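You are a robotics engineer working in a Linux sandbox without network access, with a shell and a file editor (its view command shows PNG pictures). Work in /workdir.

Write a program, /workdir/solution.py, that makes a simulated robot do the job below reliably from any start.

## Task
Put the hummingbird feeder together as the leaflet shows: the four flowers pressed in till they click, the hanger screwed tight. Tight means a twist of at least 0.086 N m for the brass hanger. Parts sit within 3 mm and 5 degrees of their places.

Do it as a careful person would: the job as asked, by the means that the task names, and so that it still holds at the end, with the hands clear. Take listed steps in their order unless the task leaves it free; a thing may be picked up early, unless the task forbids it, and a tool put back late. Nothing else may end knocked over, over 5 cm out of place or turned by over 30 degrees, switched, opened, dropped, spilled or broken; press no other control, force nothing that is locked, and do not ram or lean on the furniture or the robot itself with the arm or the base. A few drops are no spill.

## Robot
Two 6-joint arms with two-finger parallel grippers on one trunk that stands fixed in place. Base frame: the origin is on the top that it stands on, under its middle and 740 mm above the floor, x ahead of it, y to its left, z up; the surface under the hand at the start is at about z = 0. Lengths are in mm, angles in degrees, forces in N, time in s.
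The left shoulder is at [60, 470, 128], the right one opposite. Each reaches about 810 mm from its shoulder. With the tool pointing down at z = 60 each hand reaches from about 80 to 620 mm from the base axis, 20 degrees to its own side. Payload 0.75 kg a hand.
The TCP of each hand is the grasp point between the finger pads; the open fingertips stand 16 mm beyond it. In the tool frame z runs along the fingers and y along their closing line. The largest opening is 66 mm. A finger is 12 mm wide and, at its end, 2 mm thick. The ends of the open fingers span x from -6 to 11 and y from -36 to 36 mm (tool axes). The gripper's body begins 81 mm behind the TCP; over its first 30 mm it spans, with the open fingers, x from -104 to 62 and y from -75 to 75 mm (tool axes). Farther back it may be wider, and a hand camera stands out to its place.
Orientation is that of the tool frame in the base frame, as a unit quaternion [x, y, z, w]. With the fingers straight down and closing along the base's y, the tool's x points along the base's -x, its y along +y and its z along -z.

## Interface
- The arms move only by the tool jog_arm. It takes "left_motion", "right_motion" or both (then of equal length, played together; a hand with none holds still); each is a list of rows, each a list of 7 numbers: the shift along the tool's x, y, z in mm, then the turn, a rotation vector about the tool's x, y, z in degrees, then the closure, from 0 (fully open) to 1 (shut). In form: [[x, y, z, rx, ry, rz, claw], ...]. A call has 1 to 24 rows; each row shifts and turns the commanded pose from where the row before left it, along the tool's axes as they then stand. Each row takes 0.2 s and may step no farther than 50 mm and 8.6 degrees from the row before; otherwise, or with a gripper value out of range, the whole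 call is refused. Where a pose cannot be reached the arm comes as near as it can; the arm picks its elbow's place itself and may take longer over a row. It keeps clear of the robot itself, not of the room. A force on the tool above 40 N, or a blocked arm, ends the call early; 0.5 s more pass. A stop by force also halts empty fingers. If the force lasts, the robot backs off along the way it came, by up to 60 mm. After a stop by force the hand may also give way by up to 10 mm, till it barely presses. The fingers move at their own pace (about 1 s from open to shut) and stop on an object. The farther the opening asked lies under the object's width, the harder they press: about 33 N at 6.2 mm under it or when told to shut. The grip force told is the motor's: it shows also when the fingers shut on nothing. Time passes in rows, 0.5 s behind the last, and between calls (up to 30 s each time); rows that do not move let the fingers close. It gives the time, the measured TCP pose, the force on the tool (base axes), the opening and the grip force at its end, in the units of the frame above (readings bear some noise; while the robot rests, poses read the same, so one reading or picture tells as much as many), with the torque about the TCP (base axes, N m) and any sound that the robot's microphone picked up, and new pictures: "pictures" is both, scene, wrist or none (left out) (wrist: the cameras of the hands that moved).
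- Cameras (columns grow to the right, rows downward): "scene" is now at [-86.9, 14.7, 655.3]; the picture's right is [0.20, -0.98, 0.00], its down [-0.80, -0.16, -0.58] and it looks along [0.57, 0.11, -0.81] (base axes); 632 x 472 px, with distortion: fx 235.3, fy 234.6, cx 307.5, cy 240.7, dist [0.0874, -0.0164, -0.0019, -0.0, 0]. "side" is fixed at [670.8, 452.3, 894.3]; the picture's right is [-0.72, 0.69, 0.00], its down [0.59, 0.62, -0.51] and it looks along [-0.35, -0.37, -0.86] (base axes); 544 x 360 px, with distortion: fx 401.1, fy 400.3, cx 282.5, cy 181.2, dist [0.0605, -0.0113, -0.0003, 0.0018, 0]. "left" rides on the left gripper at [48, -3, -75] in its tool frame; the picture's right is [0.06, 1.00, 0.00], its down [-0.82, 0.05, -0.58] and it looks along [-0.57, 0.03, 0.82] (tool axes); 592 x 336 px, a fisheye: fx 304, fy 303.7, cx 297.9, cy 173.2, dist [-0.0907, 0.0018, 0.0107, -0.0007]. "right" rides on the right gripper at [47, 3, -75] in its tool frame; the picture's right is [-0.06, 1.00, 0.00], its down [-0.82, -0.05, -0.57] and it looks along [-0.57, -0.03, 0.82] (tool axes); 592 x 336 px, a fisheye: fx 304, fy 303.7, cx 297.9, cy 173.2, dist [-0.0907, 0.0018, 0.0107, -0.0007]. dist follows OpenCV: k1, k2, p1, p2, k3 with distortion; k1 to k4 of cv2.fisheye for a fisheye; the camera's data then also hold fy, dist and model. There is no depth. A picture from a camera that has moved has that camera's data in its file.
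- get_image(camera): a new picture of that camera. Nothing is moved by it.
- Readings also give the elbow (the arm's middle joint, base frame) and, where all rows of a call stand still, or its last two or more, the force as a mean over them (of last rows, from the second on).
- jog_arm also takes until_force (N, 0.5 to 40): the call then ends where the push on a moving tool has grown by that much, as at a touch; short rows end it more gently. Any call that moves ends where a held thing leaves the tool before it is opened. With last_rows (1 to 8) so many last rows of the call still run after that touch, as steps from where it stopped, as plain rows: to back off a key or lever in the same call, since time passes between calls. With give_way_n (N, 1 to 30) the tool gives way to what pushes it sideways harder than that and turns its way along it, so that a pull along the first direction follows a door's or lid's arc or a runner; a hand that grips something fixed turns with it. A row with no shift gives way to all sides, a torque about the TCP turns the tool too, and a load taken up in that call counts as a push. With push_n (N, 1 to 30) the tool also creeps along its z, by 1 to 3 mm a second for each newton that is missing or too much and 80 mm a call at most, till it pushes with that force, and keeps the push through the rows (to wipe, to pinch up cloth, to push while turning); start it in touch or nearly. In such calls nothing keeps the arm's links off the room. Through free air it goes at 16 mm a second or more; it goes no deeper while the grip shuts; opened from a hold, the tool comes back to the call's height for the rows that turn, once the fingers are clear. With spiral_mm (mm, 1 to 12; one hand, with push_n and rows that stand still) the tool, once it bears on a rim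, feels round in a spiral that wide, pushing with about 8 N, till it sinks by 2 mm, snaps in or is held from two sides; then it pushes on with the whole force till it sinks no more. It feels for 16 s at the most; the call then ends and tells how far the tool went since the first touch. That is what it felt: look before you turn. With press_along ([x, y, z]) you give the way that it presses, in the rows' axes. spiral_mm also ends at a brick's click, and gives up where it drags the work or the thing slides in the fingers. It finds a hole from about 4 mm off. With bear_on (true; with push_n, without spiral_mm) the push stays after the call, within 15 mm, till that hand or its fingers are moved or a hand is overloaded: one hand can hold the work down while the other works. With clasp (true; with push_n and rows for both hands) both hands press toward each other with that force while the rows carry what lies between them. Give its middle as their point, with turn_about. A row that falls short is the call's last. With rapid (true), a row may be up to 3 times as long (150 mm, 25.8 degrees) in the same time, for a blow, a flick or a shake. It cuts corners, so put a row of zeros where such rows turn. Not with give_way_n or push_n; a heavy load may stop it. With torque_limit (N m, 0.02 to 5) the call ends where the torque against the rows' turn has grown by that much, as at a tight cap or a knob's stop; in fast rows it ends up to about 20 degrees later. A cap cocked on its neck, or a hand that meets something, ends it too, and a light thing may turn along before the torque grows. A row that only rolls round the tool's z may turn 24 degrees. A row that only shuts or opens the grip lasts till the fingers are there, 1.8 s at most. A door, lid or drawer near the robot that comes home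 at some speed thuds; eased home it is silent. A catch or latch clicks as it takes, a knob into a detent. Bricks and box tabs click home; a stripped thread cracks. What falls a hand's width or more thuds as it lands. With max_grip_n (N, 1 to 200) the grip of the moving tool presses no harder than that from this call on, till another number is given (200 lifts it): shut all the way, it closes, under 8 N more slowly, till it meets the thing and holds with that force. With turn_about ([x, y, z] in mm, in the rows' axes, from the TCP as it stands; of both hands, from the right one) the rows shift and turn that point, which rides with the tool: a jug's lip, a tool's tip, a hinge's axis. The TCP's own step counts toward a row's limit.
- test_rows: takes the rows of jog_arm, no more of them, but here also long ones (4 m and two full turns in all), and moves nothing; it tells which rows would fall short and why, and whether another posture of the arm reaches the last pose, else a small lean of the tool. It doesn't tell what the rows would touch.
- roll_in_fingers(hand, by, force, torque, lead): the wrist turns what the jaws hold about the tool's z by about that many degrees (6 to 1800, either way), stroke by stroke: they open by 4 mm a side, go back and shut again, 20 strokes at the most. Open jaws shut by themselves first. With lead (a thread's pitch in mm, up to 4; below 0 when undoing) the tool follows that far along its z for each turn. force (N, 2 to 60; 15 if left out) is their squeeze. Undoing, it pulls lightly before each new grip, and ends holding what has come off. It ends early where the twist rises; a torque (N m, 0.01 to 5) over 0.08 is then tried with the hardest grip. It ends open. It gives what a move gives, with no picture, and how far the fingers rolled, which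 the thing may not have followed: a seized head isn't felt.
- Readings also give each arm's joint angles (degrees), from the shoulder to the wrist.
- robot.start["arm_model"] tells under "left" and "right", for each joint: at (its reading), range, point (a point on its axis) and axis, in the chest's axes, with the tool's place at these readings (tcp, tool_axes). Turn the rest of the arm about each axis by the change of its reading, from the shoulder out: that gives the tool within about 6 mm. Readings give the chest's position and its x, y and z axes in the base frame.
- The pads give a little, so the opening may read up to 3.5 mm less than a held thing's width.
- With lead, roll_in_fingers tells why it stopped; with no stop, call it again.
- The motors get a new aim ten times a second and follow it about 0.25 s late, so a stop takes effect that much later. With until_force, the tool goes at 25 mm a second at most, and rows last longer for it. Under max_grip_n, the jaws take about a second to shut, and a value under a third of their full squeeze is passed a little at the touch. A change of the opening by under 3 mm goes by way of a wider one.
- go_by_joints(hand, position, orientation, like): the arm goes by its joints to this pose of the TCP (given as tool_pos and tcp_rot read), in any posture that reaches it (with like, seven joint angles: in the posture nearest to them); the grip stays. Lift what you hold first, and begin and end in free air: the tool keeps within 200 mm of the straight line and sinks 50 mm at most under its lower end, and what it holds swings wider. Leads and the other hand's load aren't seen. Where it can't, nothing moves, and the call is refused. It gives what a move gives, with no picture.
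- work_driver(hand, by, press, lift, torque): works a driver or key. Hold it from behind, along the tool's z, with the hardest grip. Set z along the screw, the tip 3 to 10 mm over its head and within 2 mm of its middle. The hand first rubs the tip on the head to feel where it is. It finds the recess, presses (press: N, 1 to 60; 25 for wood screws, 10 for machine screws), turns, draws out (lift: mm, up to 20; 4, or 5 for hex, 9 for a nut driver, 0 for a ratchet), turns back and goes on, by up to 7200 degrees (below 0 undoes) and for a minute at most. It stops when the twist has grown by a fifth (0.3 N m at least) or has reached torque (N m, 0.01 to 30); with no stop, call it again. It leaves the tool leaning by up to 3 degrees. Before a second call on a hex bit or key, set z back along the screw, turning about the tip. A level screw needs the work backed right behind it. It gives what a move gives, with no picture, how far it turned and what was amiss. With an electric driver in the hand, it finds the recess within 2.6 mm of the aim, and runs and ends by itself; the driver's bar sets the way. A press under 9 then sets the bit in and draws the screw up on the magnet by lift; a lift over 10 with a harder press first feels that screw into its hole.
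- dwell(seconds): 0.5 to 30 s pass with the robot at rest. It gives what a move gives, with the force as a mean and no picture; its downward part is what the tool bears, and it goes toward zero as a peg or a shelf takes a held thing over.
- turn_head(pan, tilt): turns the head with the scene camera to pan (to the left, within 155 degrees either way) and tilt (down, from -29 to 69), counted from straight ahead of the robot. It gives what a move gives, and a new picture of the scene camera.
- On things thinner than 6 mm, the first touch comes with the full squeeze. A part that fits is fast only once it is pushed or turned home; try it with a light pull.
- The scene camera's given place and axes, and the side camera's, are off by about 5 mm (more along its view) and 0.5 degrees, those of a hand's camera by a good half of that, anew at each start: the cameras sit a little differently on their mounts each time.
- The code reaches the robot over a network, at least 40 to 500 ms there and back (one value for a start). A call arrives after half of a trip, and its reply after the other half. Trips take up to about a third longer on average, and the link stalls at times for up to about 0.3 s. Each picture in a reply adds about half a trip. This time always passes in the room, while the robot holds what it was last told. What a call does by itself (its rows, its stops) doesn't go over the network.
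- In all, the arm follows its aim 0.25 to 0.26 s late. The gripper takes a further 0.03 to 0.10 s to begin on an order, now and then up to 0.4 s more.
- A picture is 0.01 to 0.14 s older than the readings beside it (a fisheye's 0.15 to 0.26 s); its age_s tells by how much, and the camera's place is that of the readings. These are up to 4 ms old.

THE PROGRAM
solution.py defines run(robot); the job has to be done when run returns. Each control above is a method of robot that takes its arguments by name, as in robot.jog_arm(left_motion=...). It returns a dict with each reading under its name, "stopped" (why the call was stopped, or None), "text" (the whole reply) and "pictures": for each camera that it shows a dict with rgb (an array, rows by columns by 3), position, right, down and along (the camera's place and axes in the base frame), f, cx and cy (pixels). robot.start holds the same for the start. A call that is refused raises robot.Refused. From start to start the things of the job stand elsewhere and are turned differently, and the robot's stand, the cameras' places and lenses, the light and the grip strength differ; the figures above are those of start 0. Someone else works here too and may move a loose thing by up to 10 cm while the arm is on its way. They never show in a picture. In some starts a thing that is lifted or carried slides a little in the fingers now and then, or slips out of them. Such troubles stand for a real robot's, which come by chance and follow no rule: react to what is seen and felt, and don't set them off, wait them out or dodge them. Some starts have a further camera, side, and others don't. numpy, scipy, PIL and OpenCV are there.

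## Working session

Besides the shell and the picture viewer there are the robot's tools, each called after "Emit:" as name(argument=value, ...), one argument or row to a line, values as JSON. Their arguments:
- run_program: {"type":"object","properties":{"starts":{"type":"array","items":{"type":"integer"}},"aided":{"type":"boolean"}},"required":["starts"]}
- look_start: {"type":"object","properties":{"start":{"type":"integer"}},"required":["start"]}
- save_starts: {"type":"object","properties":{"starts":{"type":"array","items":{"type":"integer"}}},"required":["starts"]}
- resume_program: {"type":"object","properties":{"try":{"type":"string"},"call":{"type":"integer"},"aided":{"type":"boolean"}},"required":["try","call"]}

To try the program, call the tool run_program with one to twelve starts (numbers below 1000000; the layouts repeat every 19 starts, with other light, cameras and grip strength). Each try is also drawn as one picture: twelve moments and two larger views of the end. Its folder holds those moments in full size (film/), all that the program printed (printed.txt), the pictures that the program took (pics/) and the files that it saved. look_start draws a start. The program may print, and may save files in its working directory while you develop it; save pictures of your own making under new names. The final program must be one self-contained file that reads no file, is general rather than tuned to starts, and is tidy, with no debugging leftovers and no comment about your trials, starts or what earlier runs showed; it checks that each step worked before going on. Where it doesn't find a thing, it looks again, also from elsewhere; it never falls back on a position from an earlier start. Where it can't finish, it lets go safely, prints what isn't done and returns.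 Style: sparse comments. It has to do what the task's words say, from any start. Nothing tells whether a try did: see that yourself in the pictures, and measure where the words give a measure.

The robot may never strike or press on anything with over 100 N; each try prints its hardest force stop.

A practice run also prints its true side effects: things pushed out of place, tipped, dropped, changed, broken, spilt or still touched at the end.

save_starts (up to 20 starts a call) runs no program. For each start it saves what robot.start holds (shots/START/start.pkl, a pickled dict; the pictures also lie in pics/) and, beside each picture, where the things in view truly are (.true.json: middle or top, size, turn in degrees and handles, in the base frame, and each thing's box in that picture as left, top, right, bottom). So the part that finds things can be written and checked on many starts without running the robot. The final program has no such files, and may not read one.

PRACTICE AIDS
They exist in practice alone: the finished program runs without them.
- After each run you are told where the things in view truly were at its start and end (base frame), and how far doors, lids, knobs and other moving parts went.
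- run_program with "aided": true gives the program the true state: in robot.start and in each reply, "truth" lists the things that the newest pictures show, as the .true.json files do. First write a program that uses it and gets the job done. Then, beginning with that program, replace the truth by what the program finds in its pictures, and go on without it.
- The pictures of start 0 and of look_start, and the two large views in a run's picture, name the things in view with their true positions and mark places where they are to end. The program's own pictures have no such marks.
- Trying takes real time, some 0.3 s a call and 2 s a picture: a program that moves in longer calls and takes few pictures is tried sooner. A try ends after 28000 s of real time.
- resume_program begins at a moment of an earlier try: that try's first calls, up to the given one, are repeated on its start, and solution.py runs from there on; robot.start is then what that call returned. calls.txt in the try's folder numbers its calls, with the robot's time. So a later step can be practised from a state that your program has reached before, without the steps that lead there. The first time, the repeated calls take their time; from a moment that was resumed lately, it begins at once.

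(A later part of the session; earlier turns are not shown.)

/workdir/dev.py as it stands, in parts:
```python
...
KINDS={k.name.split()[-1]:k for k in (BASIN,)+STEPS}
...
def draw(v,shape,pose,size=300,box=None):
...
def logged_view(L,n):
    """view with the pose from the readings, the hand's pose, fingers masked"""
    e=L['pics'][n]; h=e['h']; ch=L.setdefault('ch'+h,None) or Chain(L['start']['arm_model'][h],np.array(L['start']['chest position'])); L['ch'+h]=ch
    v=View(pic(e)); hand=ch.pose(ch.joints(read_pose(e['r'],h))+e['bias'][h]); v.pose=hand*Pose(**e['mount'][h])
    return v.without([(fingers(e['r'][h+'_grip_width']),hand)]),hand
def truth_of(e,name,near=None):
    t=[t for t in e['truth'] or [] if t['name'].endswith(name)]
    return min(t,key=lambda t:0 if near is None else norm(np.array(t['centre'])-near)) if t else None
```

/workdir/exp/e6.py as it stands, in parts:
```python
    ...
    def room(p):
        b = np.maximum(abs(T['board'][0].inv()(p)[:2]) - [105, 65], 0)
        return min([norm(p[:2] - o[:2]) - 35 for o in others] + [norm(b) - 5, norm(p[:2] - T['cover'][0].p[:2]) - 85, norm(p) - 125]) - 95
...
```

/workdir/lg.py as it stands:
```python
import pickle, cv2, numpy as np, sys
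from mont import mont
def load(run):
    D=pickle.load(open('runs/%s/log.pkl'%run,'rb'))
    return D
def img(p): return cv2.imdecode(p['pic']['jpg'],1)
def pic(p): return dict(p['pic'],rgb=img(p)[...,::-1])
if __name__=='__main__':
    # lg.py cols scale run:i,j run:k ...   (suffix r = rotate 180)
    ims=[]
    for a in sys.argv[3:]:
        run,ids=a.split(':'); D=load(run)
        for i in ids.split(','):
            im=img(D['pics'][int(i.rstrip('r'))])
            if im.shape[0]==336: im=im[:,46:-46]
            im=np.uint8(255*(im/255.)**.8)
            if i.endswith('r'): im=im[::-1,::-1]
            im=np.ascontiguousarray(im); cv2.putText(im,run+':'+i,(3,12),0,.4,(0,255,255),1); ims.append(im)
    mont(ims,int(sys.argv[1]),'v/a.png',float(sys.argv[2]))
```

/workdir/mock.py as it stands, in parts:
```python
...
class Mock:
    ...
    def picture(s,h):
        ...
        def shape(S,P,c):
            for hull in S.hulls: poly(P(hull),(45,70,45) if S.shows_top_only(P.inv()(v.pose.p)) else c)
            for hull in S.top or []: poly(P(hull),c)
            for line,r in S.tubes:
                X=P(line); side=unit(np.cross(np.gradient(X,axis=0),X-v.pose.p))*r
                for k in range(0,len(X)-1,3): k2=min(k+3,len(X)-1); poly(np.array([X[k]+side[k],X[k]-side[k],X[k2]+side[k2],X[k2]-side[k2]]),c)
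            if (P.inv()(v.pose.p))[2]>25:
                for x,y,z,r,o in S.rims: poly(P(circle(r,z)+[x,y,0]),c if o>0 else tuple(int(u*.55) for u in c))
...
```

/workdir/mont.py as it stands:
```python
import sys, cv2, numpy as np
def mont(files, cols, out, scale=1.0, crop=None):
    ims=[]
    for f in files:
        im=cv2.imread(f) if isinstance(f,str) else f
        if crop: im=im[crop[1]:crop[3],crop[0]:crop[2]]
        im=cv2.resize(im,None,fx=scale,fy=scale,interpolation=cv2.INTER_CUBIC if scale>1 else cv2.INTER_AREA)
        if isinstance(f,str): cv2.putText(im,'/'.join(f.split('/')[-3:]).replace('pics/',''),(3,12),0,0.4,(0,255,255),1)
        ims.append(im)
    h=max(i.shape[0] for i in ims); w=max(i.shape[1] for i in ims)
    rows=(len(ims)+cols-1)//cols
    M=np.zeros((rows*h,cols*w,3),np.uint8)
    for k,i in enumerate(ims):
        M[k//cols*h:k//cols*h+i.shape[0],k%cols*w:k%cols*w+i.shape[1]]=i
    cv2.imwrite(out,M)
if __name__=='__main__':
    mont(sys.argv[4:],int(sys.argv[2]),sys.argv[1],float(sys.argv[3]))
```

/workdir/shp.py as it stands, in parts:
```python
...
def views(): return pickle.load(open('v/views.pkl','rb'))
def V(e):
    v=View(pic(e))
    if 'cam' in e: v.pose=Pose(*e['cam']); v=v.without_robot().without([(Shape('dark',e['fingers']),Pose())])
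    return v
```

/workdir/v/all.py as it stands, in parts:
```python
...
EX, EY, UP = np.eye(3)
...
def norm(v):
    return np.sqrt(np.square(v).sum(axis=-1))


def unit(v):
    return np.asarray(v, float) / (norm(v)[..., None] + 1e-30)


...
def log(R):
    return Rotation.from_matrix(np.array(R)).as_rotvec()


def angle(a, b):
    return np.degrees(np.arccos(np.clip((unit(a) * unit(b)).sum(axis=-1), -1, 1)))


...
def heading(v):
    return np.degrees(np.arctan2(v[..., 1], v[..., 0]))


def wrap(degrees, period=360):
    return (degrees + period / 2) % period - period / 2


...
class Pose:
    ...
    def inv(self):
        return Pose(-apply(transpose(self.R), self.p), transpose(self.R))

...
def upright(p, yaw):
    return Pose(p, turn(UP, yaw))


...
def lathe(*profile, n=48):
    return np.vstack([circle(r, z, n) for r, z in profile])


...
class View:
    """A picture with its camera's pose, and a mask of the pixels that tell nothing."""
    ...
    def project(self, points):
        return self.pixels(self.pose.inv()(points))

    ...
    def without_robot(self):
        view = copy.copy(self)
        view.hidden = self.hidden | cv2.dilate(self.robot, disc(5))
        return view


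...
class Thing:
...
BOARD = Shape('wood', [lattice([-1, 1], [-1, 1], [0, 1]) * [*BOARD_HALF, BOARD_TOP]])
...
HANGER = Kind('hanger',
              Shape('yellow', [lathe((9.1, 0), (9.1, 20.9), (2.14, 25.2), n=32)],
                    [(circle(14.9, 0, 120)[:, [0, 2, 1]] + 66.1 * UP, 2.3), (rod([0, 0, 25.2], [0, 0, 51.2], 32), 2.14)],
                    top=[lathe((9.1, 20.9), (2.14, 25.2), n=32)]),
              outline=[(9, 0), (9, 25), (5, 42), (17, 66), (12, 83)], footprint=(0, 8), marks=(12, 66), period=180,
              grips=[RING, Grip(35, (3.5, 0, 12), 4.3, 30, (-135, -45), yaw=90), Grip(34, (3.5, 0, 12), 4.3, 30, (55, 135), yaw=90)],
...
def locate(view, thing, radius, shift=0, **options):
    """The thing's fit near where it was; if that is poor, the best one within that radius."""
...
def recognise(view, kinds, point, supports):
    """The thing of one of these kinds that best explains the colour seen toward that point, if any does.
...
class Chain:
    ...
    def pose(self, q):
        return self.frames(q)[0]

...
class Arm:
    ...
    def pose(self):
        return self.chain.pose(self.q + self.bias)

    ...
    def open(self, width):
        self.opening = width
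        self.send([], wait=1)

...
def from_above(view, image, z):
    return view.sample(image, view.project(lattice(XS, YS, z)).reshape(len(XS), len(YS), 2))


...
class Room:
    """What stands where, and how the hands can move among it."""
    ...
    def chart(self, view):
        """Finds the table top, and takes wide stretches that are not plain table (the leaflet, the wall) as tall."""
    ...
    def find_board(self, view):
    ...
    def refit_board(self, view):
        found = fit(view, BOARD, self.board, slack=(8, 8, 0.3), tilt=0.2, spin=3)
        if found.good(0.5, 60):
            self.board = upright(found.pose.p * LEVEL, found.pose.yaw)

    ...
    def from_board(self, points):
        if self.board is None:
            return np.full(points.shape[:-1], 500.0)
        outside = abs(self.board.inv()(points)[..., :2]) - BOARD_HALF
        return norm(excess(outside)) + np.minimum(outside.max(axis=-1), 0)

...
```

View /workdir/v/s.png

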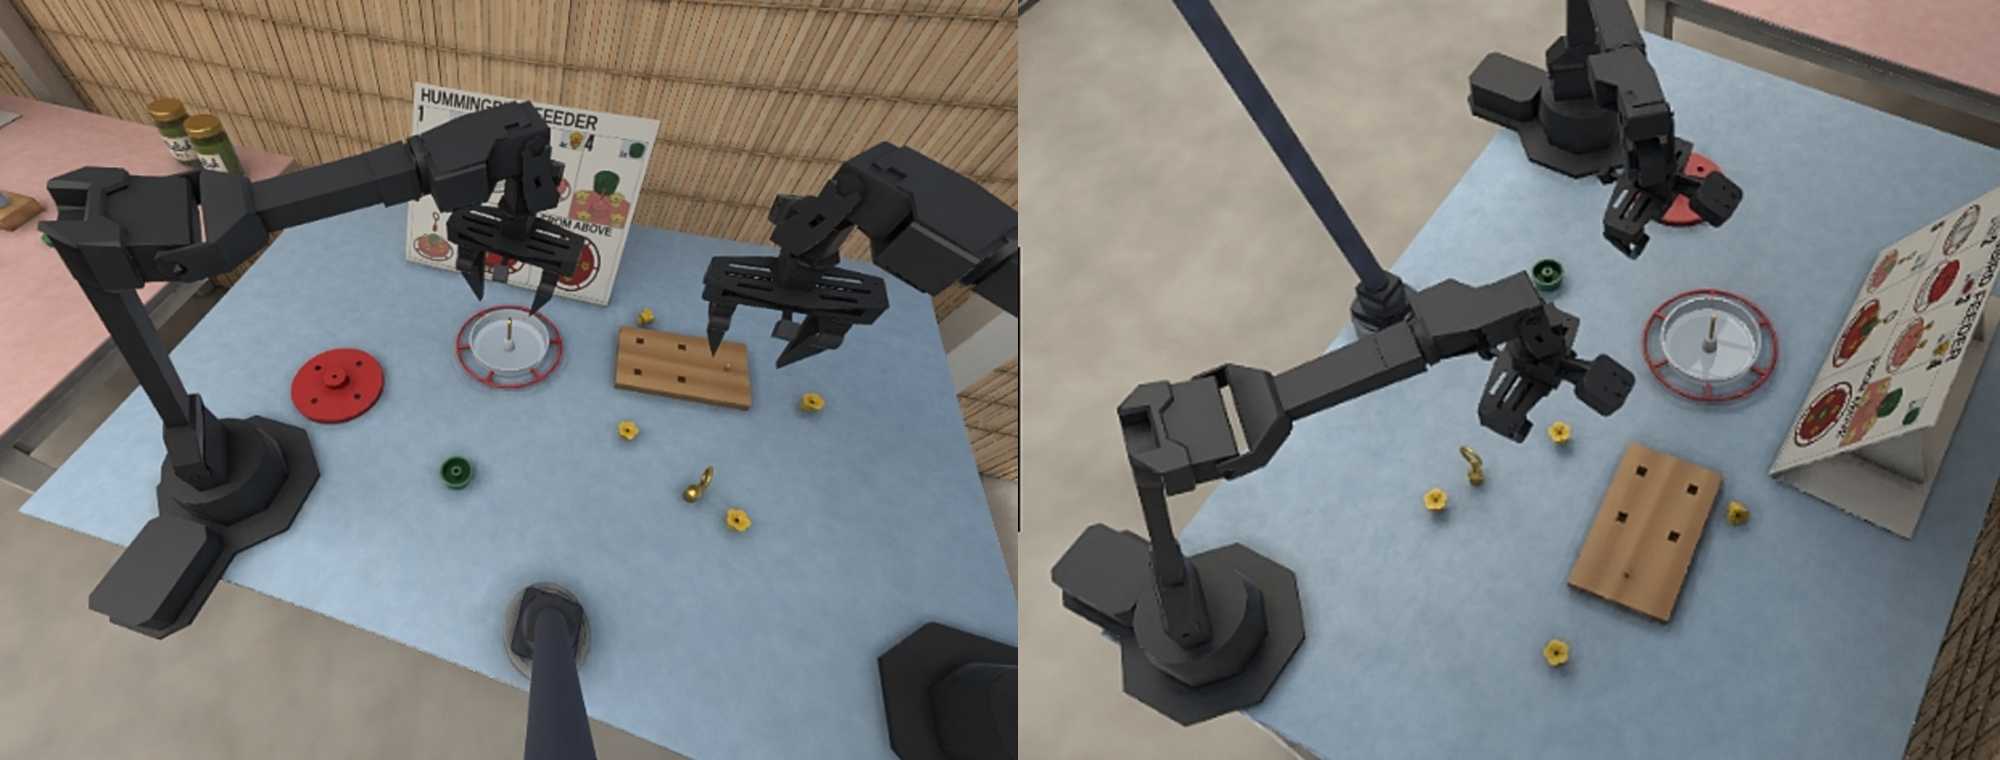

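```bash
cd /workdir; ls runs/012_start34; python3 - <<'EOF'
from dev import *
import mock
L=pickle.load(open('runs/012_start34/log.pkl','rb'))
print([(i,e['h'],e.get('tag')) for i,e in enumerate(L['pics'])])
m=mock.Mock(15); ims=[]
e=[e for e in L['pics'] if e['h']=='scene'][0]
for p in (pic(e),m.picture('scene')):
    v=View(p).without_robot(); room=Room(list(m.A.values())); room.chart(v); room.find_board(v); print(room.board.p,room.board.yaw)
    im=np.uint8(from_above(v,v.rgb,0))[...,::-1].copy(); im[room.tall==0]//=2; im[(room.tall>0)&(room.tall<4)]=(0,0,255)
    ims.append(cv2.resize(im[::-1,::-1][40:,120:400],None,fx=3,fy=3))
cv2.imwrite('v/s.png',np.hstack(ims))
EOF
```

```text
calls.txt
film
film.png
log.pkl
notes.txt
pics
printed.txt
solution.py
[(0, 'left', ''), (1, 'right', ''), (2, 'scene', 'scene'), (3, 'left', 'basin'), (4, 'left', 'basin'), (5, 'left', 'cover'), (6, 'left', 'cup'), (7, 'right', 'basin'), (8, 'right', 'basin'), (9, 'right', 'flower'), (10, 'right', 'flower'), (11, 'right', 'flower'), (12, 'right', 'flower'), (13, 'right', 'flower'), (14, 'right', 'flower'), (15, 'right', 'flower'), (16, 'right', 'flower'), (17, 'right', 'hanger'), (18, 'right', 'hanger')]
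[ 473.9  -113.64    0.  ] 94.83189708903373
[ 456.21 -120.99    0.  ] 94.99048767747502
```

View /workdir/v/s.png

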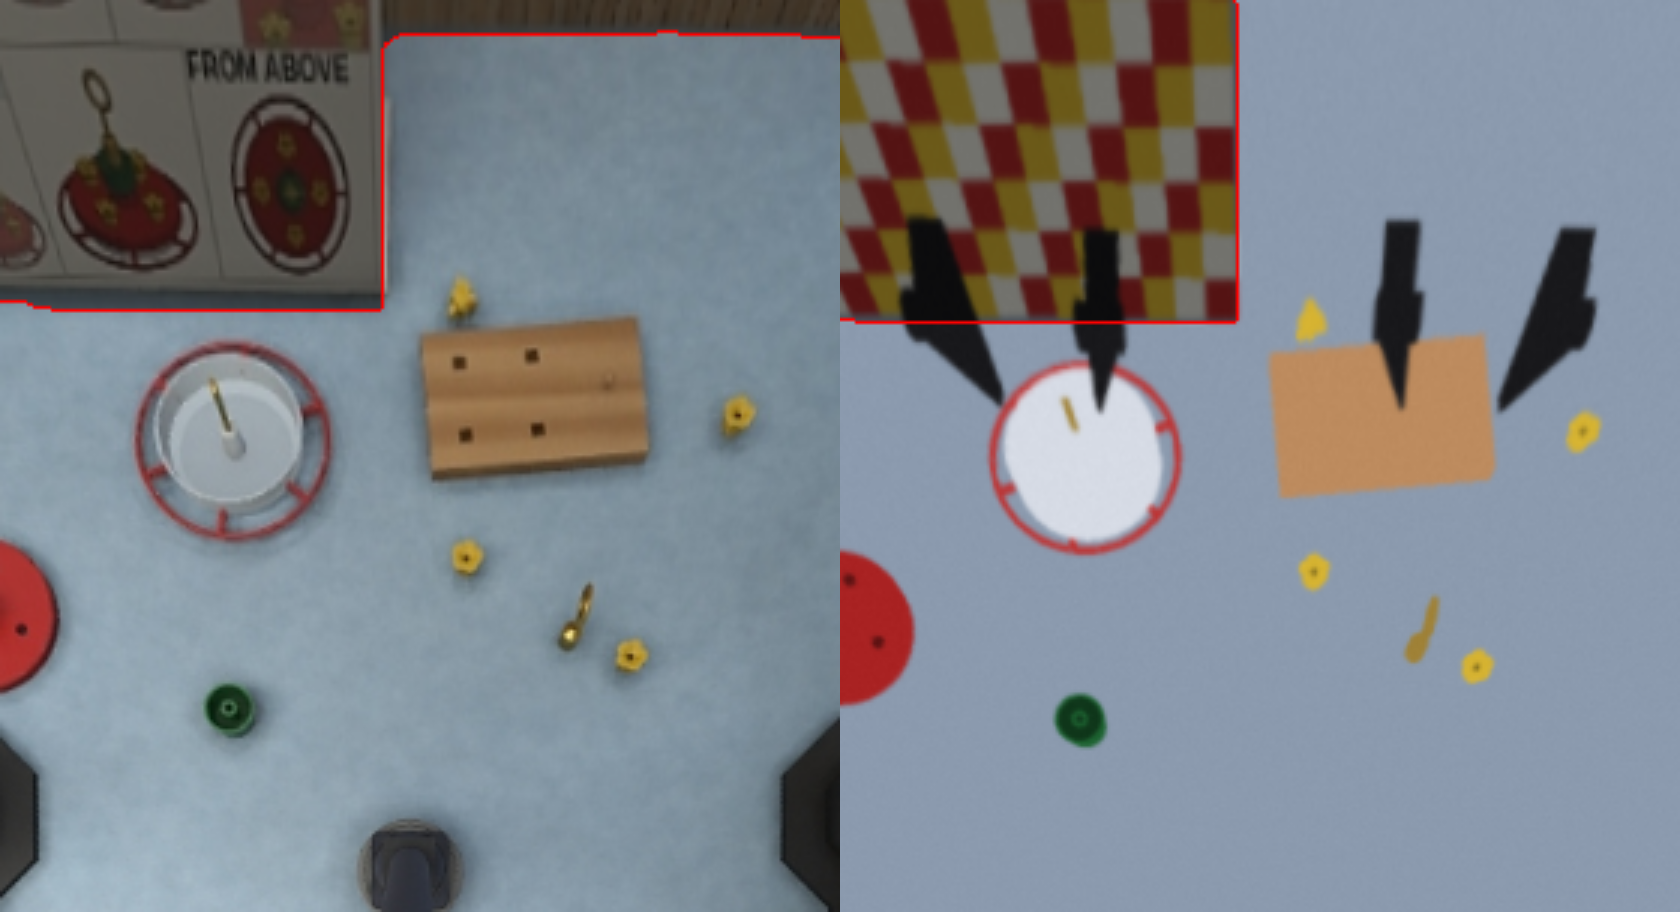

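```bash
cd /workdir; python3 - <<'EOF'
from dev import *
ims=[]
for d in ('012_start34','012_start29','012_start32','012_start23','012_start35'):
  L=pickle.load(open('runs/%s/log.pkl'%d,'rb'))
  for i,e in enumerate(L['pics']):
    if e['h']=='scene' or not e.get('truth'): continue
    for t in e['truth']:
        nm=t['name'].split()[-1]
        if nm in('flower','hanger') and 30<t['tilt']<150:
            v=View(pic(e)); c=np.array(t['centre'],float); uv=v.project([c])[0]
            if norm(c-v.pose.p)>300 or abs(uv-[296,168]).max()>150: continue
            r=recognise(v,[KINDS[nm]],c,lambda p,d:[0])
            if r:
                F=r[1]; print(d,i,t['centre'],t['yaw'],t['tilt'],'fit',F.pose(F.shape.middle),'head %.0f tilt %.0f %.2f/%d'%(heading(F.pose.axis),F.pose.tilt,F.share,F.count)); ims.append(draw(v,F.shape,F.pose,240))
            else: print(d,i,'none')
ims=ims[:16]; ims+=[ims[0]*0]*(-len(ims)%8)
cv2.imwrite('v/s.png',np.vstack([np.hstack(ims[i:i+8]) for i in range(0,len(ims),8)]))
EOF
```

```text
012_start34 9 [555.0, -47.0, 11.0] 31.0 74 fit [557.49 -41.75  10.01] head -49 tilt 74 1.00/42
012_start34 10 [555.0, -47.0, 11.0] 31.0 74 fit [556.81 -42.8    9.95] head -50 tilt 74 0.95/52
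012_start29 11 [291.0, -66.0, 11.0] 11.0 75 fit [290.79 -64.28  11.1 ] head 105 tilt 74 1.00/42
012_start29 12 [291.0, -66.0, 11.0] 11.0 75 fit [290.18 -65.04  13.76] head 104 tilt 74 0.95/56
012_start29 15 [291.0, -66.0, 11.0] 11.0 75 fit [291.38 -62.75  11.1 ] head 104 tilt 72 0.95/36
012_start29 16 [291.0, -66.0, 11.0] 11.0 75 fit [291.48 -63.9   12.25] head 103 tilt 75 0.89/48
012_start32 9 none
012_start32 10 none
012_start32 13 none
012_start32 14 none
012_start23 17 none
012_start23 18 none
012_start35 17 none
012_start35 18 none
```

View /workdir/v/s.png

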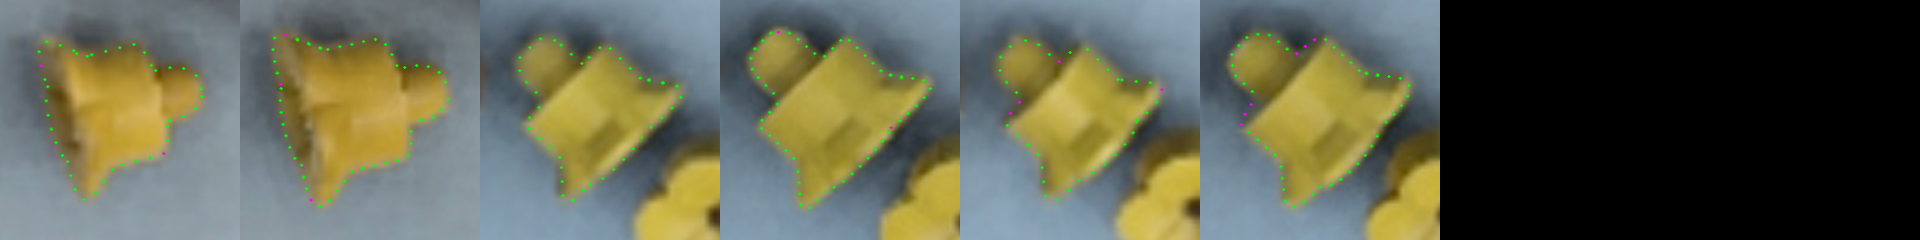

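```bash
cd /workdir; grep -l "recognise" t*.py; for f in $(grep -l "recognise" t*.py); do echo "--- $f"; cat $f; done | head -80
```

```text
t13.py
t14.py
--- t13.py
from dev import *
import shp
E=pickle.load(open('v/views.pkl','rb')); ims=[]; part=int(sys.argv[1]); room=None
for e in E:
    if not e['run'].startswith('012') or int(e['run'][-2:])%2!=part: continue
    if e['h']=='scene': v=View(pic(e)).without_robot(); room=Room([]); room.chart(v); room.find_board(v); T0=e['truth']; continue
    v=shp.V(e); F=Finder(None,room)
    kinds={'basin':[BASIN],'cover':[COVER],'cup':[CUP]}.get(e['tag'],[FLOWER,HANGER]); T=[t for t in e['truth'] if KINDS.get(t['name'].split()[-1]) in kinds]
    sight=v.pose.R@unit([0,-.15,1]); point=v.pose.p+sight*(15-v.pose.p[2])/sight[2]; room.loose=[]
    if kinds[0] is FLOWER: room.loose=[Thing(BASIN,Pose(np.array(t['centre'])*LEVEL)) for t in T0 if 'basin' in t['name']]
    t0=time.time(); out=[]
    while len(out)<5:
        rest=v if BASIN in kinds else room.unexplained(v,kinds[0].shape.colour,3)
        spots=[s for s in room.leads(rest,kinds[-1]) if norm(s-point)<120]
        r=next(filter(None,(recognise(rest,kinds,s,F.supports(s)) for s in spots[:4])),None)
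        if not r: break
        k,f=r; room.loose.append(Thing(k,f.pose)); c=f.pose(k.shape.middle); t=min(T,key=lambda t:norm(c-t['centre'])) if T else dict(name='none',centre=[0,0,0],tilt=0,yaw=0); out.append(t)
        ok=KINDS.get(t['name'].split()[-1]) is k and norm(c-t['centre'])<8 and abs(f.pose.tilt-t['tilt'])<12
        if not ok or f.share<.7: print('BAD ' if not ok else 'weak',e['run'],e['i'],k.name,'%.2f/%d ov %.2f'%(f.share,f.count,rest.overlap(k.shape,f.pose)),c-t['centre'],'tilt %.0f'%f.pose.tilt,t['name'],t['tilt'])
        if not ok: z=draw(v,k.shape,f.pose,200); cv2.putText(z,e['run'][-2:]+':%d'%e['i'],(3,14),0,.5,(255,255,255)); ims.append(z)
        if k is COVER: print('   cover yaw err %.1f'%wrap(f.pose.yaw-t['yaw'],90),'%.2f'%f.share)
        if kinds[0] is not FLOWER: break
    for t in T:
        if t not in out and norm(np.array(t['centre'])-point)<90: print('MISS',e['run'],e['i'],t['name'],t['tilt'],'cam dist %.0f'%norm(v.pose.p-t['centre']),len(spots))
    if time.time()-t0>4: print('slow',e['run'],e['i'],round(time.time()-t0,1))
if ims: mont(ims,8,'v/bad%d.png'%part,1)
--- t14.py
from dev import *
import shp, dev
E=pickle.load(open('v/views.pkl','rb')); ims=[]
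_s=dev.search
def s2(view,shape,guesses,*a,**k):
    f=_s(view,shape,guesses,*a,**k); print('    ',[x.name for x in KINDS.values() if x.shape is shape],f.pose.p,'tilt %.0f'%f.pose.tilt,'%.2f/%d ov %.2f'%(f.share,f.count,view.overlap(shape,f.pose))); 
    if f.share>.55: ims.append(draw(view,shape,f.pose,200))
    return f
dev.search=s2
for run,i,name,tilt in (('22',17,'hanger',0),('21',14,'flower',180),('32',15,'flower',0),('29',15,'flower',75)):
    es=[e for e in E if e['run']=='012_start'+run]; v=View(pic(es[0])).without_robot(); room=Room([]); room.chart(v); room.find_board(v); e=[e for e in es if e['i']==i][0]
    v=shp.V(e); F=Finder(None,room); sight=v.pose.R@unit([0,-.15,1]); point=v.pose.p+sight*(15-v.pose.p[2])/sight[2]
    t=min([t for t in e['truth'] if name in t['name'] and abs(t['tilt']-tilt)<9],key=lambda t:norm(point-t['centre'])); print(run,i,t)
    L=room.leads(v,HANGER); s=min(L,key=lambda s:norm(s-t['centre'])); print('  lead',s,F.supports(s)); recognise(v,[FLOWER,HANGER],s,F.supports(s))
mont(ims,8,'v/a.png',1)
```

```bash
cd /workdir; ls -la v/views.pkl; cat shp.py | head -30; sed -i 's/F.supports(s)/room.supports/' t13.py; export OMP_NUM_THREADS=1; (python3 t13.py 0 > v/t13a.txt 2>&1 &) ; python3 t13.py 1 > v/t13b.txt 2>&1; sleep 20; cat v/t13a.txt v/t13b.txt | grep -v "cover yaw"
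```

```text
-rw-r--r-- 1 agent agent 59131510 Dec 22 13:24 v/views.pkl
# dev: parametric shapes, calibration, overlays
import pickle, json, glob
exec(open('src/a_geom.py').read()); exec(open('src/b_vision.py').read())
from lg import load,img,pic
from mont import mont
np.set_printoptions(precision=2,suppress=True,linewidth=200)
def flower(P):
    pet=Pose([P['pr'],0,P['pz']],turn(EY,-P['pt']))(np.vstack([circle(1,0,32)*[P['pa'],P['pb'],0]+[0,0,z] for z in (-P['th'],P['th'])]))
    pet=np.vstack([pet,circle(P['fr'],P['fz'],20)[[0,1,2,18,19]],[[0,0,P['fz']],[0,0,P['cz']]]])
    return Shape('yellow',[lathe((P['tip'],0),(P['sr'],P['sz']),(P['sr2'],P['bz']),n=24),lathe((P['br'],P['bz']),(P['br2'],P['bt']),n=32)]+[pet@turn(UP,72*k).T for k in range(5)],rims=[(0,0,P['ez'],P['er'],-1)])
PF=dict(pr=7.84,pz=22.4,pt=11.5,pa=7,pb=7.3,th=.6,tip=3.2,sr=4.55,sr2=4.7,sz=2.4,bz=8.7,br=10.2,br2=10.2,bt=19,ez=19.9,er=2.74,fr=10.2,fz=18.5,cz=22.5)
def hanger(P):
    ring=circle(P['R'],0,120)[np.r_[:120,0]][:,[0,2,1]]+[0,0,P['rz']]
    return Shape('yellow',[lathe((P['br'],0),(P['br'],P['bz']),(P['sr'],P['cz']),n=32)],[(ring,P['r']),(rod([0,0,P['cz']],[0,0,P['rz']-P['R']],32),P['sr'])])
PH=dict(R=14.75,r=2.25,rz=65.1,br=9,bz=20.3,cz=25.7,sr=2.06)
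def cover(P):
    return Shape('red',[lathe((P['R0'],0),(P['R'],P['z1']),(P['R2'],P['z']),n=120),lathe((P['br'],P['z']),(P['br'],P['H']))],rims=[(0,0,P['H'],P['hr'],-1)]+[(*(P['pr']*turn(UP,90*k)[:2,0]),P['pz'],P['pd'],-1) for k in range(4)])
PC=dict(R0=74,R=75,z1=9.2,R2=73,z=11.4,br=16.7,H=27.5,hr=3.6,pr=48,pd=5.45,pz=11.3)
def cup(P):
    return Shape('green',[lathe((P['R0'],0),(P['R'],P['H']))],rims=[(0,0,P['H'],P['Ri'],-1),(0,0,P['sz'],P['so'],1),(0,0,P['sz'],P['si'],-1)])
PU=dict(R0=20.6,R=24,H=22,Ri=20.95,sz=22,so=7.55,si=3.65)
def basin(P):
    return Shape('red',[],[(circle(P['R'],P['z'],300)[np.r_[:300,0]],P['r'])]+[(rod([P['s0'],0,P['z']],[P['R']-4,0,P['z']],8)@turn(UP,60*k).T,P['sr']) for k in range(6)],drum=(74,31),inset=Shape('yellow',[lathe((P['rr'],P['r0']),(P['rr'],P['r1']),n=16)]))
PB=dict(R=92,r=2.45,z=12.3,s0=75,sr=3.05,rr=2.65,r0=28,r1=76.7)
def edges_of(v,S,pose,r): return tuple(np.concatenate(x) for x in zip(*[match_edges(v,q,pose,r) for q in (S,S.inset) if q]))
def draw(v,shape,pose,size=300,box=None):
    X,D,off=edges_of(v,shape,pose,2)
    uv=v.project(pose(shape.points)); lo=np.maximum(uv.min(0)-8,0); hi=np.minimum(uv.max(0)+8,v.rgb.shape[1::-1]); c=(lo+hi)/2; w=max(20,(hi-lo).max())
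    if box: c,w=np.array(box[:2]),box[2]
    s=size/w; M=np.array([[s,0,size/2-s*c[0]],[0,s,size/2-s*c[1]]])
BAD  012_start22 11 hanger 0.90/57 ov 0.87 [  9.73   0.87 -15.16] tilt 2 brass hanger 0
BAD  012_start22 17 hanger 0.95/59 ov 0.84 [ 13.09   6.54 -15.82] tilt 2 brass hanger 0
BAD  012_start22 18 hanger 0.91/61 ov 0.85 [  9.1    4.82 -14.23] tilt 3 brass hanger 0
BAD  012_start32 12 flower 0.96/43 ov 0.96 [ 3.31  9.22 -1.47] tilt 0 feeder flower 0
MISS 012_start32 15 feeder flower 0 cam dist 261 3
BAD  012_start32 16 flower 0.98/52 ov 0.96 [ 5.62 11.13 -0.27] tilt 1 feeder flower 0
BAD  012_start32 16 flower 0.97/62 ov 0.95 [7.65 9.43 1.42] tilt 1 feeder flower 0
BAD  012_start32 17 flower 0.75/38 ov 0.88 [24.44  3.8   3.93] tilt 1 feeder flower 0
BAD  012_start32 17 flower 0.93/41 ov 0.89 [24.08 12.4   3.93] tilt 2 feeder flower 0
BAD  012_start32 18 hanger 0.99/107 ov 0.86 [8.83 6.56 0.18] tilt 0 brass hanger 0
BAD  012_start19 3 basin 0.99/271 ov 0.15 [-8.88  3.41 -0.28] tilt 0 feeder basin 0
BAD  012_start19 4 basin 0.99/273 ov 0.14 [-8.73  1.81 -0.83] tilt 0 feeder basin 0
BAD  012_start19 5 cover 0.95/210 ov 0.99 [-11.42   2.75  -0.78] tilt 0 feeder cover 0
BAD  012_start19 6 ant guard cup 0.88/121 ov 0.94 [-10.94   2.84   0.59] tilt 0 ant guard cup 0
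BAD  012_start19 7 basin 0.88/253 ov 0.15 [-9.09  2.22 -0.49] tilt 0 feeder basin 0
BAD  012_start19 8 basin 0.97/266 ov 0.14 [-8.52  2.48 -0.99] tilt 0 feeder basin 0
BAD  012_start19 13 flower 0.98/47 ov 0.95 [-8.64  2.31  0.35] tilt 1 feeder flower 0
BAD  012_start19 14 flower 1.00/62 ov 0.97 [-9.36  2.33  0.23] tilt 1 feeder flower 0
MISS 012_start21 14 feeder flower 180 cam dist 227 2
```

```bash
cd /workdir; cat > t29.py <<'EOF'
from dev import *
import shp, dev
E=pickle.load(open('v/views.pkl','rb')); ims=[]
for e in E:
    if not e['run'].startswith('012'): continue
    T=[t for t in e['truth'] if 'board' in t['name']]
    if e['h']=='scene':
        v=View(pic(e)).without_robot(); room=Room([]); room.chart(v); room.find_board(v); B0=room.board; tb=T[0]
        print(e['run'],'head',(B0.p-tb['centre'])[:2],'%.1f'%wrap(B0.yaw-tb['yaw'],180),end=' | '); continue
    v=shp.V(e); sight=v.pose.R@unit([0,-.15,1]); point=v.pose.p+sight*(15-v.pose.p[2])/sight[2]
    room.board=B0
    if e['tag'] not in ('flower','hanger') or room.from_board(point[None])[0]>80: continue
    room.refit_board(v)
    print((room.board.p-tb['centre'])[:2].round(1) if room.board is not B0 else '-',end=' ')
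    if e['i']==18: print()
    if room.board is B0 and len(ims)<24: ims.append(draw(v,BOARD,B0,240))
print()
ims+=[ims[0]*0]*(-len(ims)%8)
cv2.imwrite('v/s.png',np.vstack([np.hstack(ims[i:i+8]) for i in range(0,len(ims),8)]))
EOF
python3 t29.py | sed 's/012_/\n/g' | grep .; sed -i "s/F.supports(s)/room.supports/; s/print('  lead',s,room.supports)/print('  lead',s,room.supports(s,45))/" t14.py; python3 t14.py | head -40
```

```text
start19 head [-0.38  4.53] 0.4 | [-6.8  0.7] [-6.8  0.9] - - [-5.2  0.9] [-5.4  1.5] [-6.   1.8] [-6.1  2. ] 
start21 head [6.74 0.24] -0.2 | [4.3 1.3] [ 2.3 -1.9] [3.8 0.3] [3.6 0.7] [3.6 1.1] [4.3 1.8] [4.5 5.5] [3.2 3.5] 
start22 head [ 2.81 -4.99] 0.5 | [-2.4 -0.2] [-3.9  1.7] [ 0.5 -0.5] [-0.3  0.6] 
start23 head [7.11 0.72] 0.5 | [3.  6.3] [2.9 5.5] [2.2 3.8] - [3.7 8.5] [3.8 4.2] 
start24 head [12.2   8.23] -0.4 | [4.3 9.5] [ 5. 11.] [5.5 0.8] [5.  0.5] - [4.2 0.5] [3.9 0.4] 
start26 head [  6.05 -13.08] -0.2 | [-1.1 -1.1] - [-0.4 -1.3] [ -0.6 -15.8] 
start29 head [-3.14 -3.85] -0.1 | [-2.6 -1.3] [-2.3 -1.3] [-0.3 -1.5] [-0.5 -0.9] [-0.3 -1.4] [-0.4 -1. ] [-2.8  5.1] [-2.3  3.6] 
start31 head [-11.99  -3.06] 0.3 | - - [ 2.1 -1.9] [ 2.4 -2.1] [-0.3 -2.9] [-0.6 -2.7] 
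start32 head [-0.14 -4.61] -0.1 | [3.4 2. ] [3.6 1.7] [1.5 4.3] [2.6 4.3] [6.2 7.1] 
start34 head [7.9  7.36] -0.2 | - - [8.6 3.8] 
start35 head [-14.   8.] 0.0 | [-8.7  4.3] [-20.1   7. ] [ 3.4 -0.8] [ 2.7 -0.8] 
start37 head [  5.73 -10.91] 0.2 | - [2.4 0.6] [2.6 0.8] [5.  1.8] [4.5 0.4] [4.7 0.1] [  4.5 -11.9] 
22 17 {'name': 'brass hanger', 'centre': [492.0, -130.0, 58.0], 'size': [36.0, 19.0, 83.0], 'yaw': -130.0, 'tilt': 0, 'foot_top_z': [16.0, 99.0]}
  lead [ 504. -123.   12.] [0, 16.0]Traceback (most recent call last):
  File "/workdir/t14.py", line 14, in <module>
    L=room.leads(v,HANGER); s=min(L,key=lambda s:norm(s-t['centre'])); print('  lead',s,room.supports(s,45)); recognise(v,[FLOWER,HANGER],s,F.supports(s))
                                                                                                                                            ^^^^^^^^^^
AttributeError: 'Finder' object has no attribute 'supports'
```

```bash
cd /workdir; cat > t30.py <<'EOF'
from dev import *
import shp
cases=[]
for d in ('runs/014_start101','runs/014_start103','runs/014_start116','runs/014_start118'):
    L=pickle.load(open(d+'/log.pkl','rb'))
    for n,e in enumerate(L['pics']):
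        f=[f for f in e['fits'] if f[0]=='hanger']; t=truth_of(e,'hanger')
        if not f or not t or t['tilt']>3 or e['r'][e['h']+'_grip_width']<10 or t['centre'][2]>70: continue
        v,hand=logged_view(L,n); cases.append((d[-3:],n,v,upright(np.r_[t['centre'][:2],t['foot_top_z'][0]],t['yaw'])))
for e in pickle.load(open('v/views.pkl','rb')):
    if e['run'].startswith('012') and e['tag']=='hanger':
        t=[t for t in e['truth'] if 'hanger' in t['name']]
        if t and t[0]['tilt']<3: t=t[0]; cases.append((e['run'][-2:],e['i'],shp.V(e),upright(np.r_[t['centre'][:2],t['foot_top_z'][0]],t['yaw'])))
for name,n,v,T in cases:
    eye=T.inv()(v.pose.p); s='%s %d a%.0f d%.0f'%(name,n,angle(eye-20*UP,UP),norm(eye-20*UP))
    for r,tube in ((9.1,2.3),(9.4,2.3),(9.4,2.45)):
        HANGER.shape.top=[lathe((r,20.9),(2.14,25.2),n=32)]; HANGER.shape.tubes[0]=(HANGER.shape.tubes[0][0],tube); s+='  |'
        for dz in (-16,0,16):
            F=locate(v,Thing(HANGER,T),25,dz*UP,slack=(15,15,.1),tilt=.1,yaw=8); s+=' %.2f'%F.share
    print(s)
EOF
python3 t30.py
```

```text
101 14 a31 d269  | 0.55 0.96 0.66  | 0.55 0.96 0.66  | 0.57 0.97 0.64
101 130 a15 d186  | 0.73 0.89 0.67  | 0.73 0.97 0.58  | 0.77 1.00 0.54
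101 131 a18 d139  | 0.42 0.73 0.39  | 0.43 0.88 0.38  | 0.52 1.00 0.29
101 132 a20 d115  | 0.39 0.58 0.32  | 0.42 0.72 0.30  | 0.46 0.93 0.32
101 140 a36 d231  | 0.47 1.00 0.45  | 0.47 1.00 0.45  | 0.50 0.99 0.40
101 141 a14 d182  | 0.64 0.84 0.73  | 0.68 0.95 0.60  | 0.75 0.97 0.52
101 142 a17 d144  | 0.53 0.82 0.47  | 0.52 0.92 0.49  | 0.54 0.94 0.47
101 143 a20 d119  | 0.51 0.63 0.38  | 0.49 0.64 0.34  | 0.58 0.69 0.34
103 17 a41 d230  | 0.66 0.90 0.56  | 0.66 0.90 0.56  | 0.66 0.91 0.60
103 243 a17 d185  | 0.60 0.72 0.49  | 0.64 0.77 0.53  | 0.62 0.77 0.51
103 244 a20 d158  | 0.56 0.72 0.53  | 0.57 0.79 0.47  | 0.55 0.80 0.50
103 245 a23 d137  | 0.59 0.84 0.45  | 0.52 0.82 0.45  | 0.48 0.84 0.32
103 249 a39 d239  | 0.84 0.98 0.71  | 0.84 0.98 0.71  | 0.82 0.98 0.67
103 250 a15 d184  | 0.63 0.81 0.73  | 0.68 0.88 0.70  | 0.72 0.88 0.57
103 251 a18 d154  | 0.58 0.81 0.56  | 0.57 0.90 0.52  | 0.58 0.89 0.46
103 252 a22 d135  | 0.52 0.83 0.40  | 0.56 0.94 0.37  | 0.57 0.86 0.35
116 16 a37 d213  | 0.63 0.89 0.48  | 0.63 0.89 0.48  | 0.65 0.91 0.44
116 287 a15 d180  | 0.67 0.93 0.61  | 0.78 0.96 0.47  | 0.76 0.97 0.50
116 288 a19 d143  | 0.59 0.81 0.34  | 0.58 0.95 0.39  | 0.60 0.89 0.39
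116 289 a20 d123  | 0.59 0.79 0.28  | 0.56 0.89 0.25  | 0.66 0.91 0.22
116 293 a31 d270  | 0.82 1.00 0.81  | 0.82 1.00 0.81  | 0.83 0.98 0.79
116 294 a15 d178  | 0.59 0.80 0.79  | 0.62 0.96 0.68  | 0.65 1.00 0.49
116 295 a17 d136  | 0.39 0.62 0.41  | 0.40 0.72 0.37  | 0.45 0.99 0.37
116 296 a19 d108  | 0.43 0.53 0.32  | 0.41 0.64 0.29  | 0.42 0.70 0.31
116 298 a32 d269  | 0.82 1.00 0.80  | 0.82 1.00 0.80  | 0.82 1.00 0.77
116 299 a15 d178  | 0.65 0.90 0.76  | 0.64 0.98 0.70  | 0.67 0.99 0.57
116 300 a18 d148  | 0.44 0.73 0.51  | 0.50 0.77 0.47  | 0.53 0.96 0.39
116 301 a20 d116  | 0.43 0.53 0.34  | 0.44 0.68 0.32  | 0.45 0.74 0.33
116 303 a32 d271  | 0.71 0.98 0.77  | 0.71 0.98 0.77  | 0.81 0.98 0.77
116 304 a15 d180  | 0.61 0.89 0.74  | 0.65 1.00 0.68  | 0.65 1.00 0.60
116 305 a16 d137  | 0.45 0.58 0.42  | 0.46 0.68 0.36  | 0.45 0.97 0.37
116 307 a31 d270  | 0.86 0.95 0.80  | 0.86 0.95 0.80  | 0.86 0.95 0.75
116 308 a15 d179  | 0.60 0.88 0.79  | 0.63 1.00 0.70  | 0.64 1.00 0.64
116 309 a18 d147  | 0.47 0.60 0.48  | 0.44 0.64 0.45  | 0.41 0.99 0.40
116 311 a32 d272  | 0.80 0.98 0.83  | 0.80 0.98 0.83  | 0.82 0.98 0.77
116 312 a15 d178  | 0.49 0.79 0.69  | 0.59 0.96 0.67  | 0.59 0.99 0.49
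116 313 a17 d142  | 0.35 0.66 0.44  | 0.42 0.74 0.43  | 0.47 0.96 0.38
116 314 a18 d108  | 0.44 0.52 0.32  | 0.43 0.57 0.29  | 0.43 0.66 0.30
116 316 a32 d271  | 0.81 1.00 0.82  | 0.81 1.00 0.82  | 0.81 1.00 0.81
116 317 a15 d179  | 0.64 0.92 0.74  | 0.65 0.98 0.68  | 0.67 1.00 0.60
116 318 a18 d148  | 0.51 0.68 0.46  | 0.57 0.85 0.45  | 0.60 0.97 0.35
116 319 a19 d121  | 0.36 0.54 0.36  | 0.39 0.67 0.28  | 0.36 0.75 0.33
116 330 a33 d238  | 0.88 1.00 0.72  | 0.88 1.00 0.72  | 0.88 1.00 0.66
116 331 a13 d174  | 0.56 0.94 0.60  | 0.65 0.92 0.57  | 0.73 0.91 0.34
116 332 a16 d143  | 0.53 0.94 0.49  | 0.57 0.98 0.47  | 0.64 0.98 0.50
116 333 a18 d115  | 0.39 0.81 0.44  | 0.57 0.91 0.42  | 0.55 0.96 0.40
116 337 a33 d236  | 0.51 0.97 0.43  | 0.51 0.97 0.43  | 0.50 0.96 0.38
116 338 a12 d176  | 0.61 0.91 0.52  | 0.60 0.91 0.52  | 0.69 0.91 0.46
116 339 a15 d136  | 0.62 0.82 0.49  | 0.60 0.90 0.43  | 0.58 0.92 0.36
116 340 a18 d116  | 0.48 0.69 0.38  | 0.46 0.80 0.36  | 0.52 0.93 0.28
116 344 a33 d238  | 0.62 1.00 0.63  | 0.62 1.00 0.63  | 0.64 0.99 0.50
116 345 a16 d179  | 0.64 0.80 0.60  | 0.61 0.89 0.54  | 0.67 0.95 0.52
116 346 a20 d148  | 0.49 0.81 0.56  | 0.55 0.93 0.54  | 0.55 0.95 0.45
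116 347 a22 d116  | 0.47 0.73 0.45  | 0.45 0.84 0.44  | 0.48 0.96 0.44
19 17 a35 d252  | 0.82 1.00 0.74  | 0.82 1.00 0.74  | 0.83 1.00 0.76
19 18 a29 d221  | 0.82 0.99 0.71  | 0.84 0.99 0.71  | 0.84 0.97 0.66
21 17 a37 d241  | 0.77 0.94 0.62  | 0.77 0.94 0.62  | 0.79 0.95 0.55
21 18 a30 d210  | 0.61 0.92 0.58  | 0.61 0.92 0.58  | 0.64 0.92 0.51
22 17 a38 d246  | 0.82 0.85 0.52  | 0.82 0.85 0.52  | 0.82 0.83 0.53
22 18 a32 d213  | 0.69 0.87 0.42  | 0.69 0.87 0.42  | 0.76 0.80 0.43
24 17 a39 d243  | 0.56 0.96 0.56  | 0.56 0.96 0.56  | 0.59 0.95 0.53
24 18 a31 d210  | 0.59 0.96 0.50  | 0.59 0.96 0.50  | 0.58 0.96 0.38
26 17 a38 d244  | 0.66 0.89 0.57  | 0.66 0.89 0.57  | 0.64 0.91 0.54
26 18 a32 d207  | 0.61 0.91 0.43  | 0.61 0.91 0.43  | 0.63 0.86 0.39
29 17 a36 d253  | 0.53 0.98 0.49  | 0.53 0.98 0.49  | 0.50 0.96 0.42
29 18 a30 d220  | 0.49 1.00 0.41  | 0.48 1.00 0.41  | 0.50 1.00 0.36
31 17 a38 d238  | 0.76 0.91 0.54  | 0.76 0.91 0.54  | 0.76 0.84 0.54
31 18 a31 d209  | 0.58 0.86 0.49  | 0.58 0.86 0.49  | 0.57 0.85 0.47
32 17 a49 d317  | 0.00 0.00 0.00  | 0.00 0.00 0.00  | 0.00 0.00 0.00
32 18 a26 d219  | 0.61 0.98 0.58  | 0.61 0.97 0.58  | 0.63 0.96 0.54
34 17 a36 d254  | 0.53 1.00 0.53  | 0.53 1.00 0.53  | 0.52 1.00 0.50
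34 18 a29 d224  | 0.45 1.00 0.45  | 0.44 1.00 0.45  | 0.52 1.00 0.43
37 17 a36 d259  | 0.76 0.93 0.70  | 0.76 0.93 0.70  | 0.78 0.93 0.64
37 18 a30 d225  | 0.75 0.92 0.61  | 0.75 0.92 0.61  | 0.78 0.91 0.60
```

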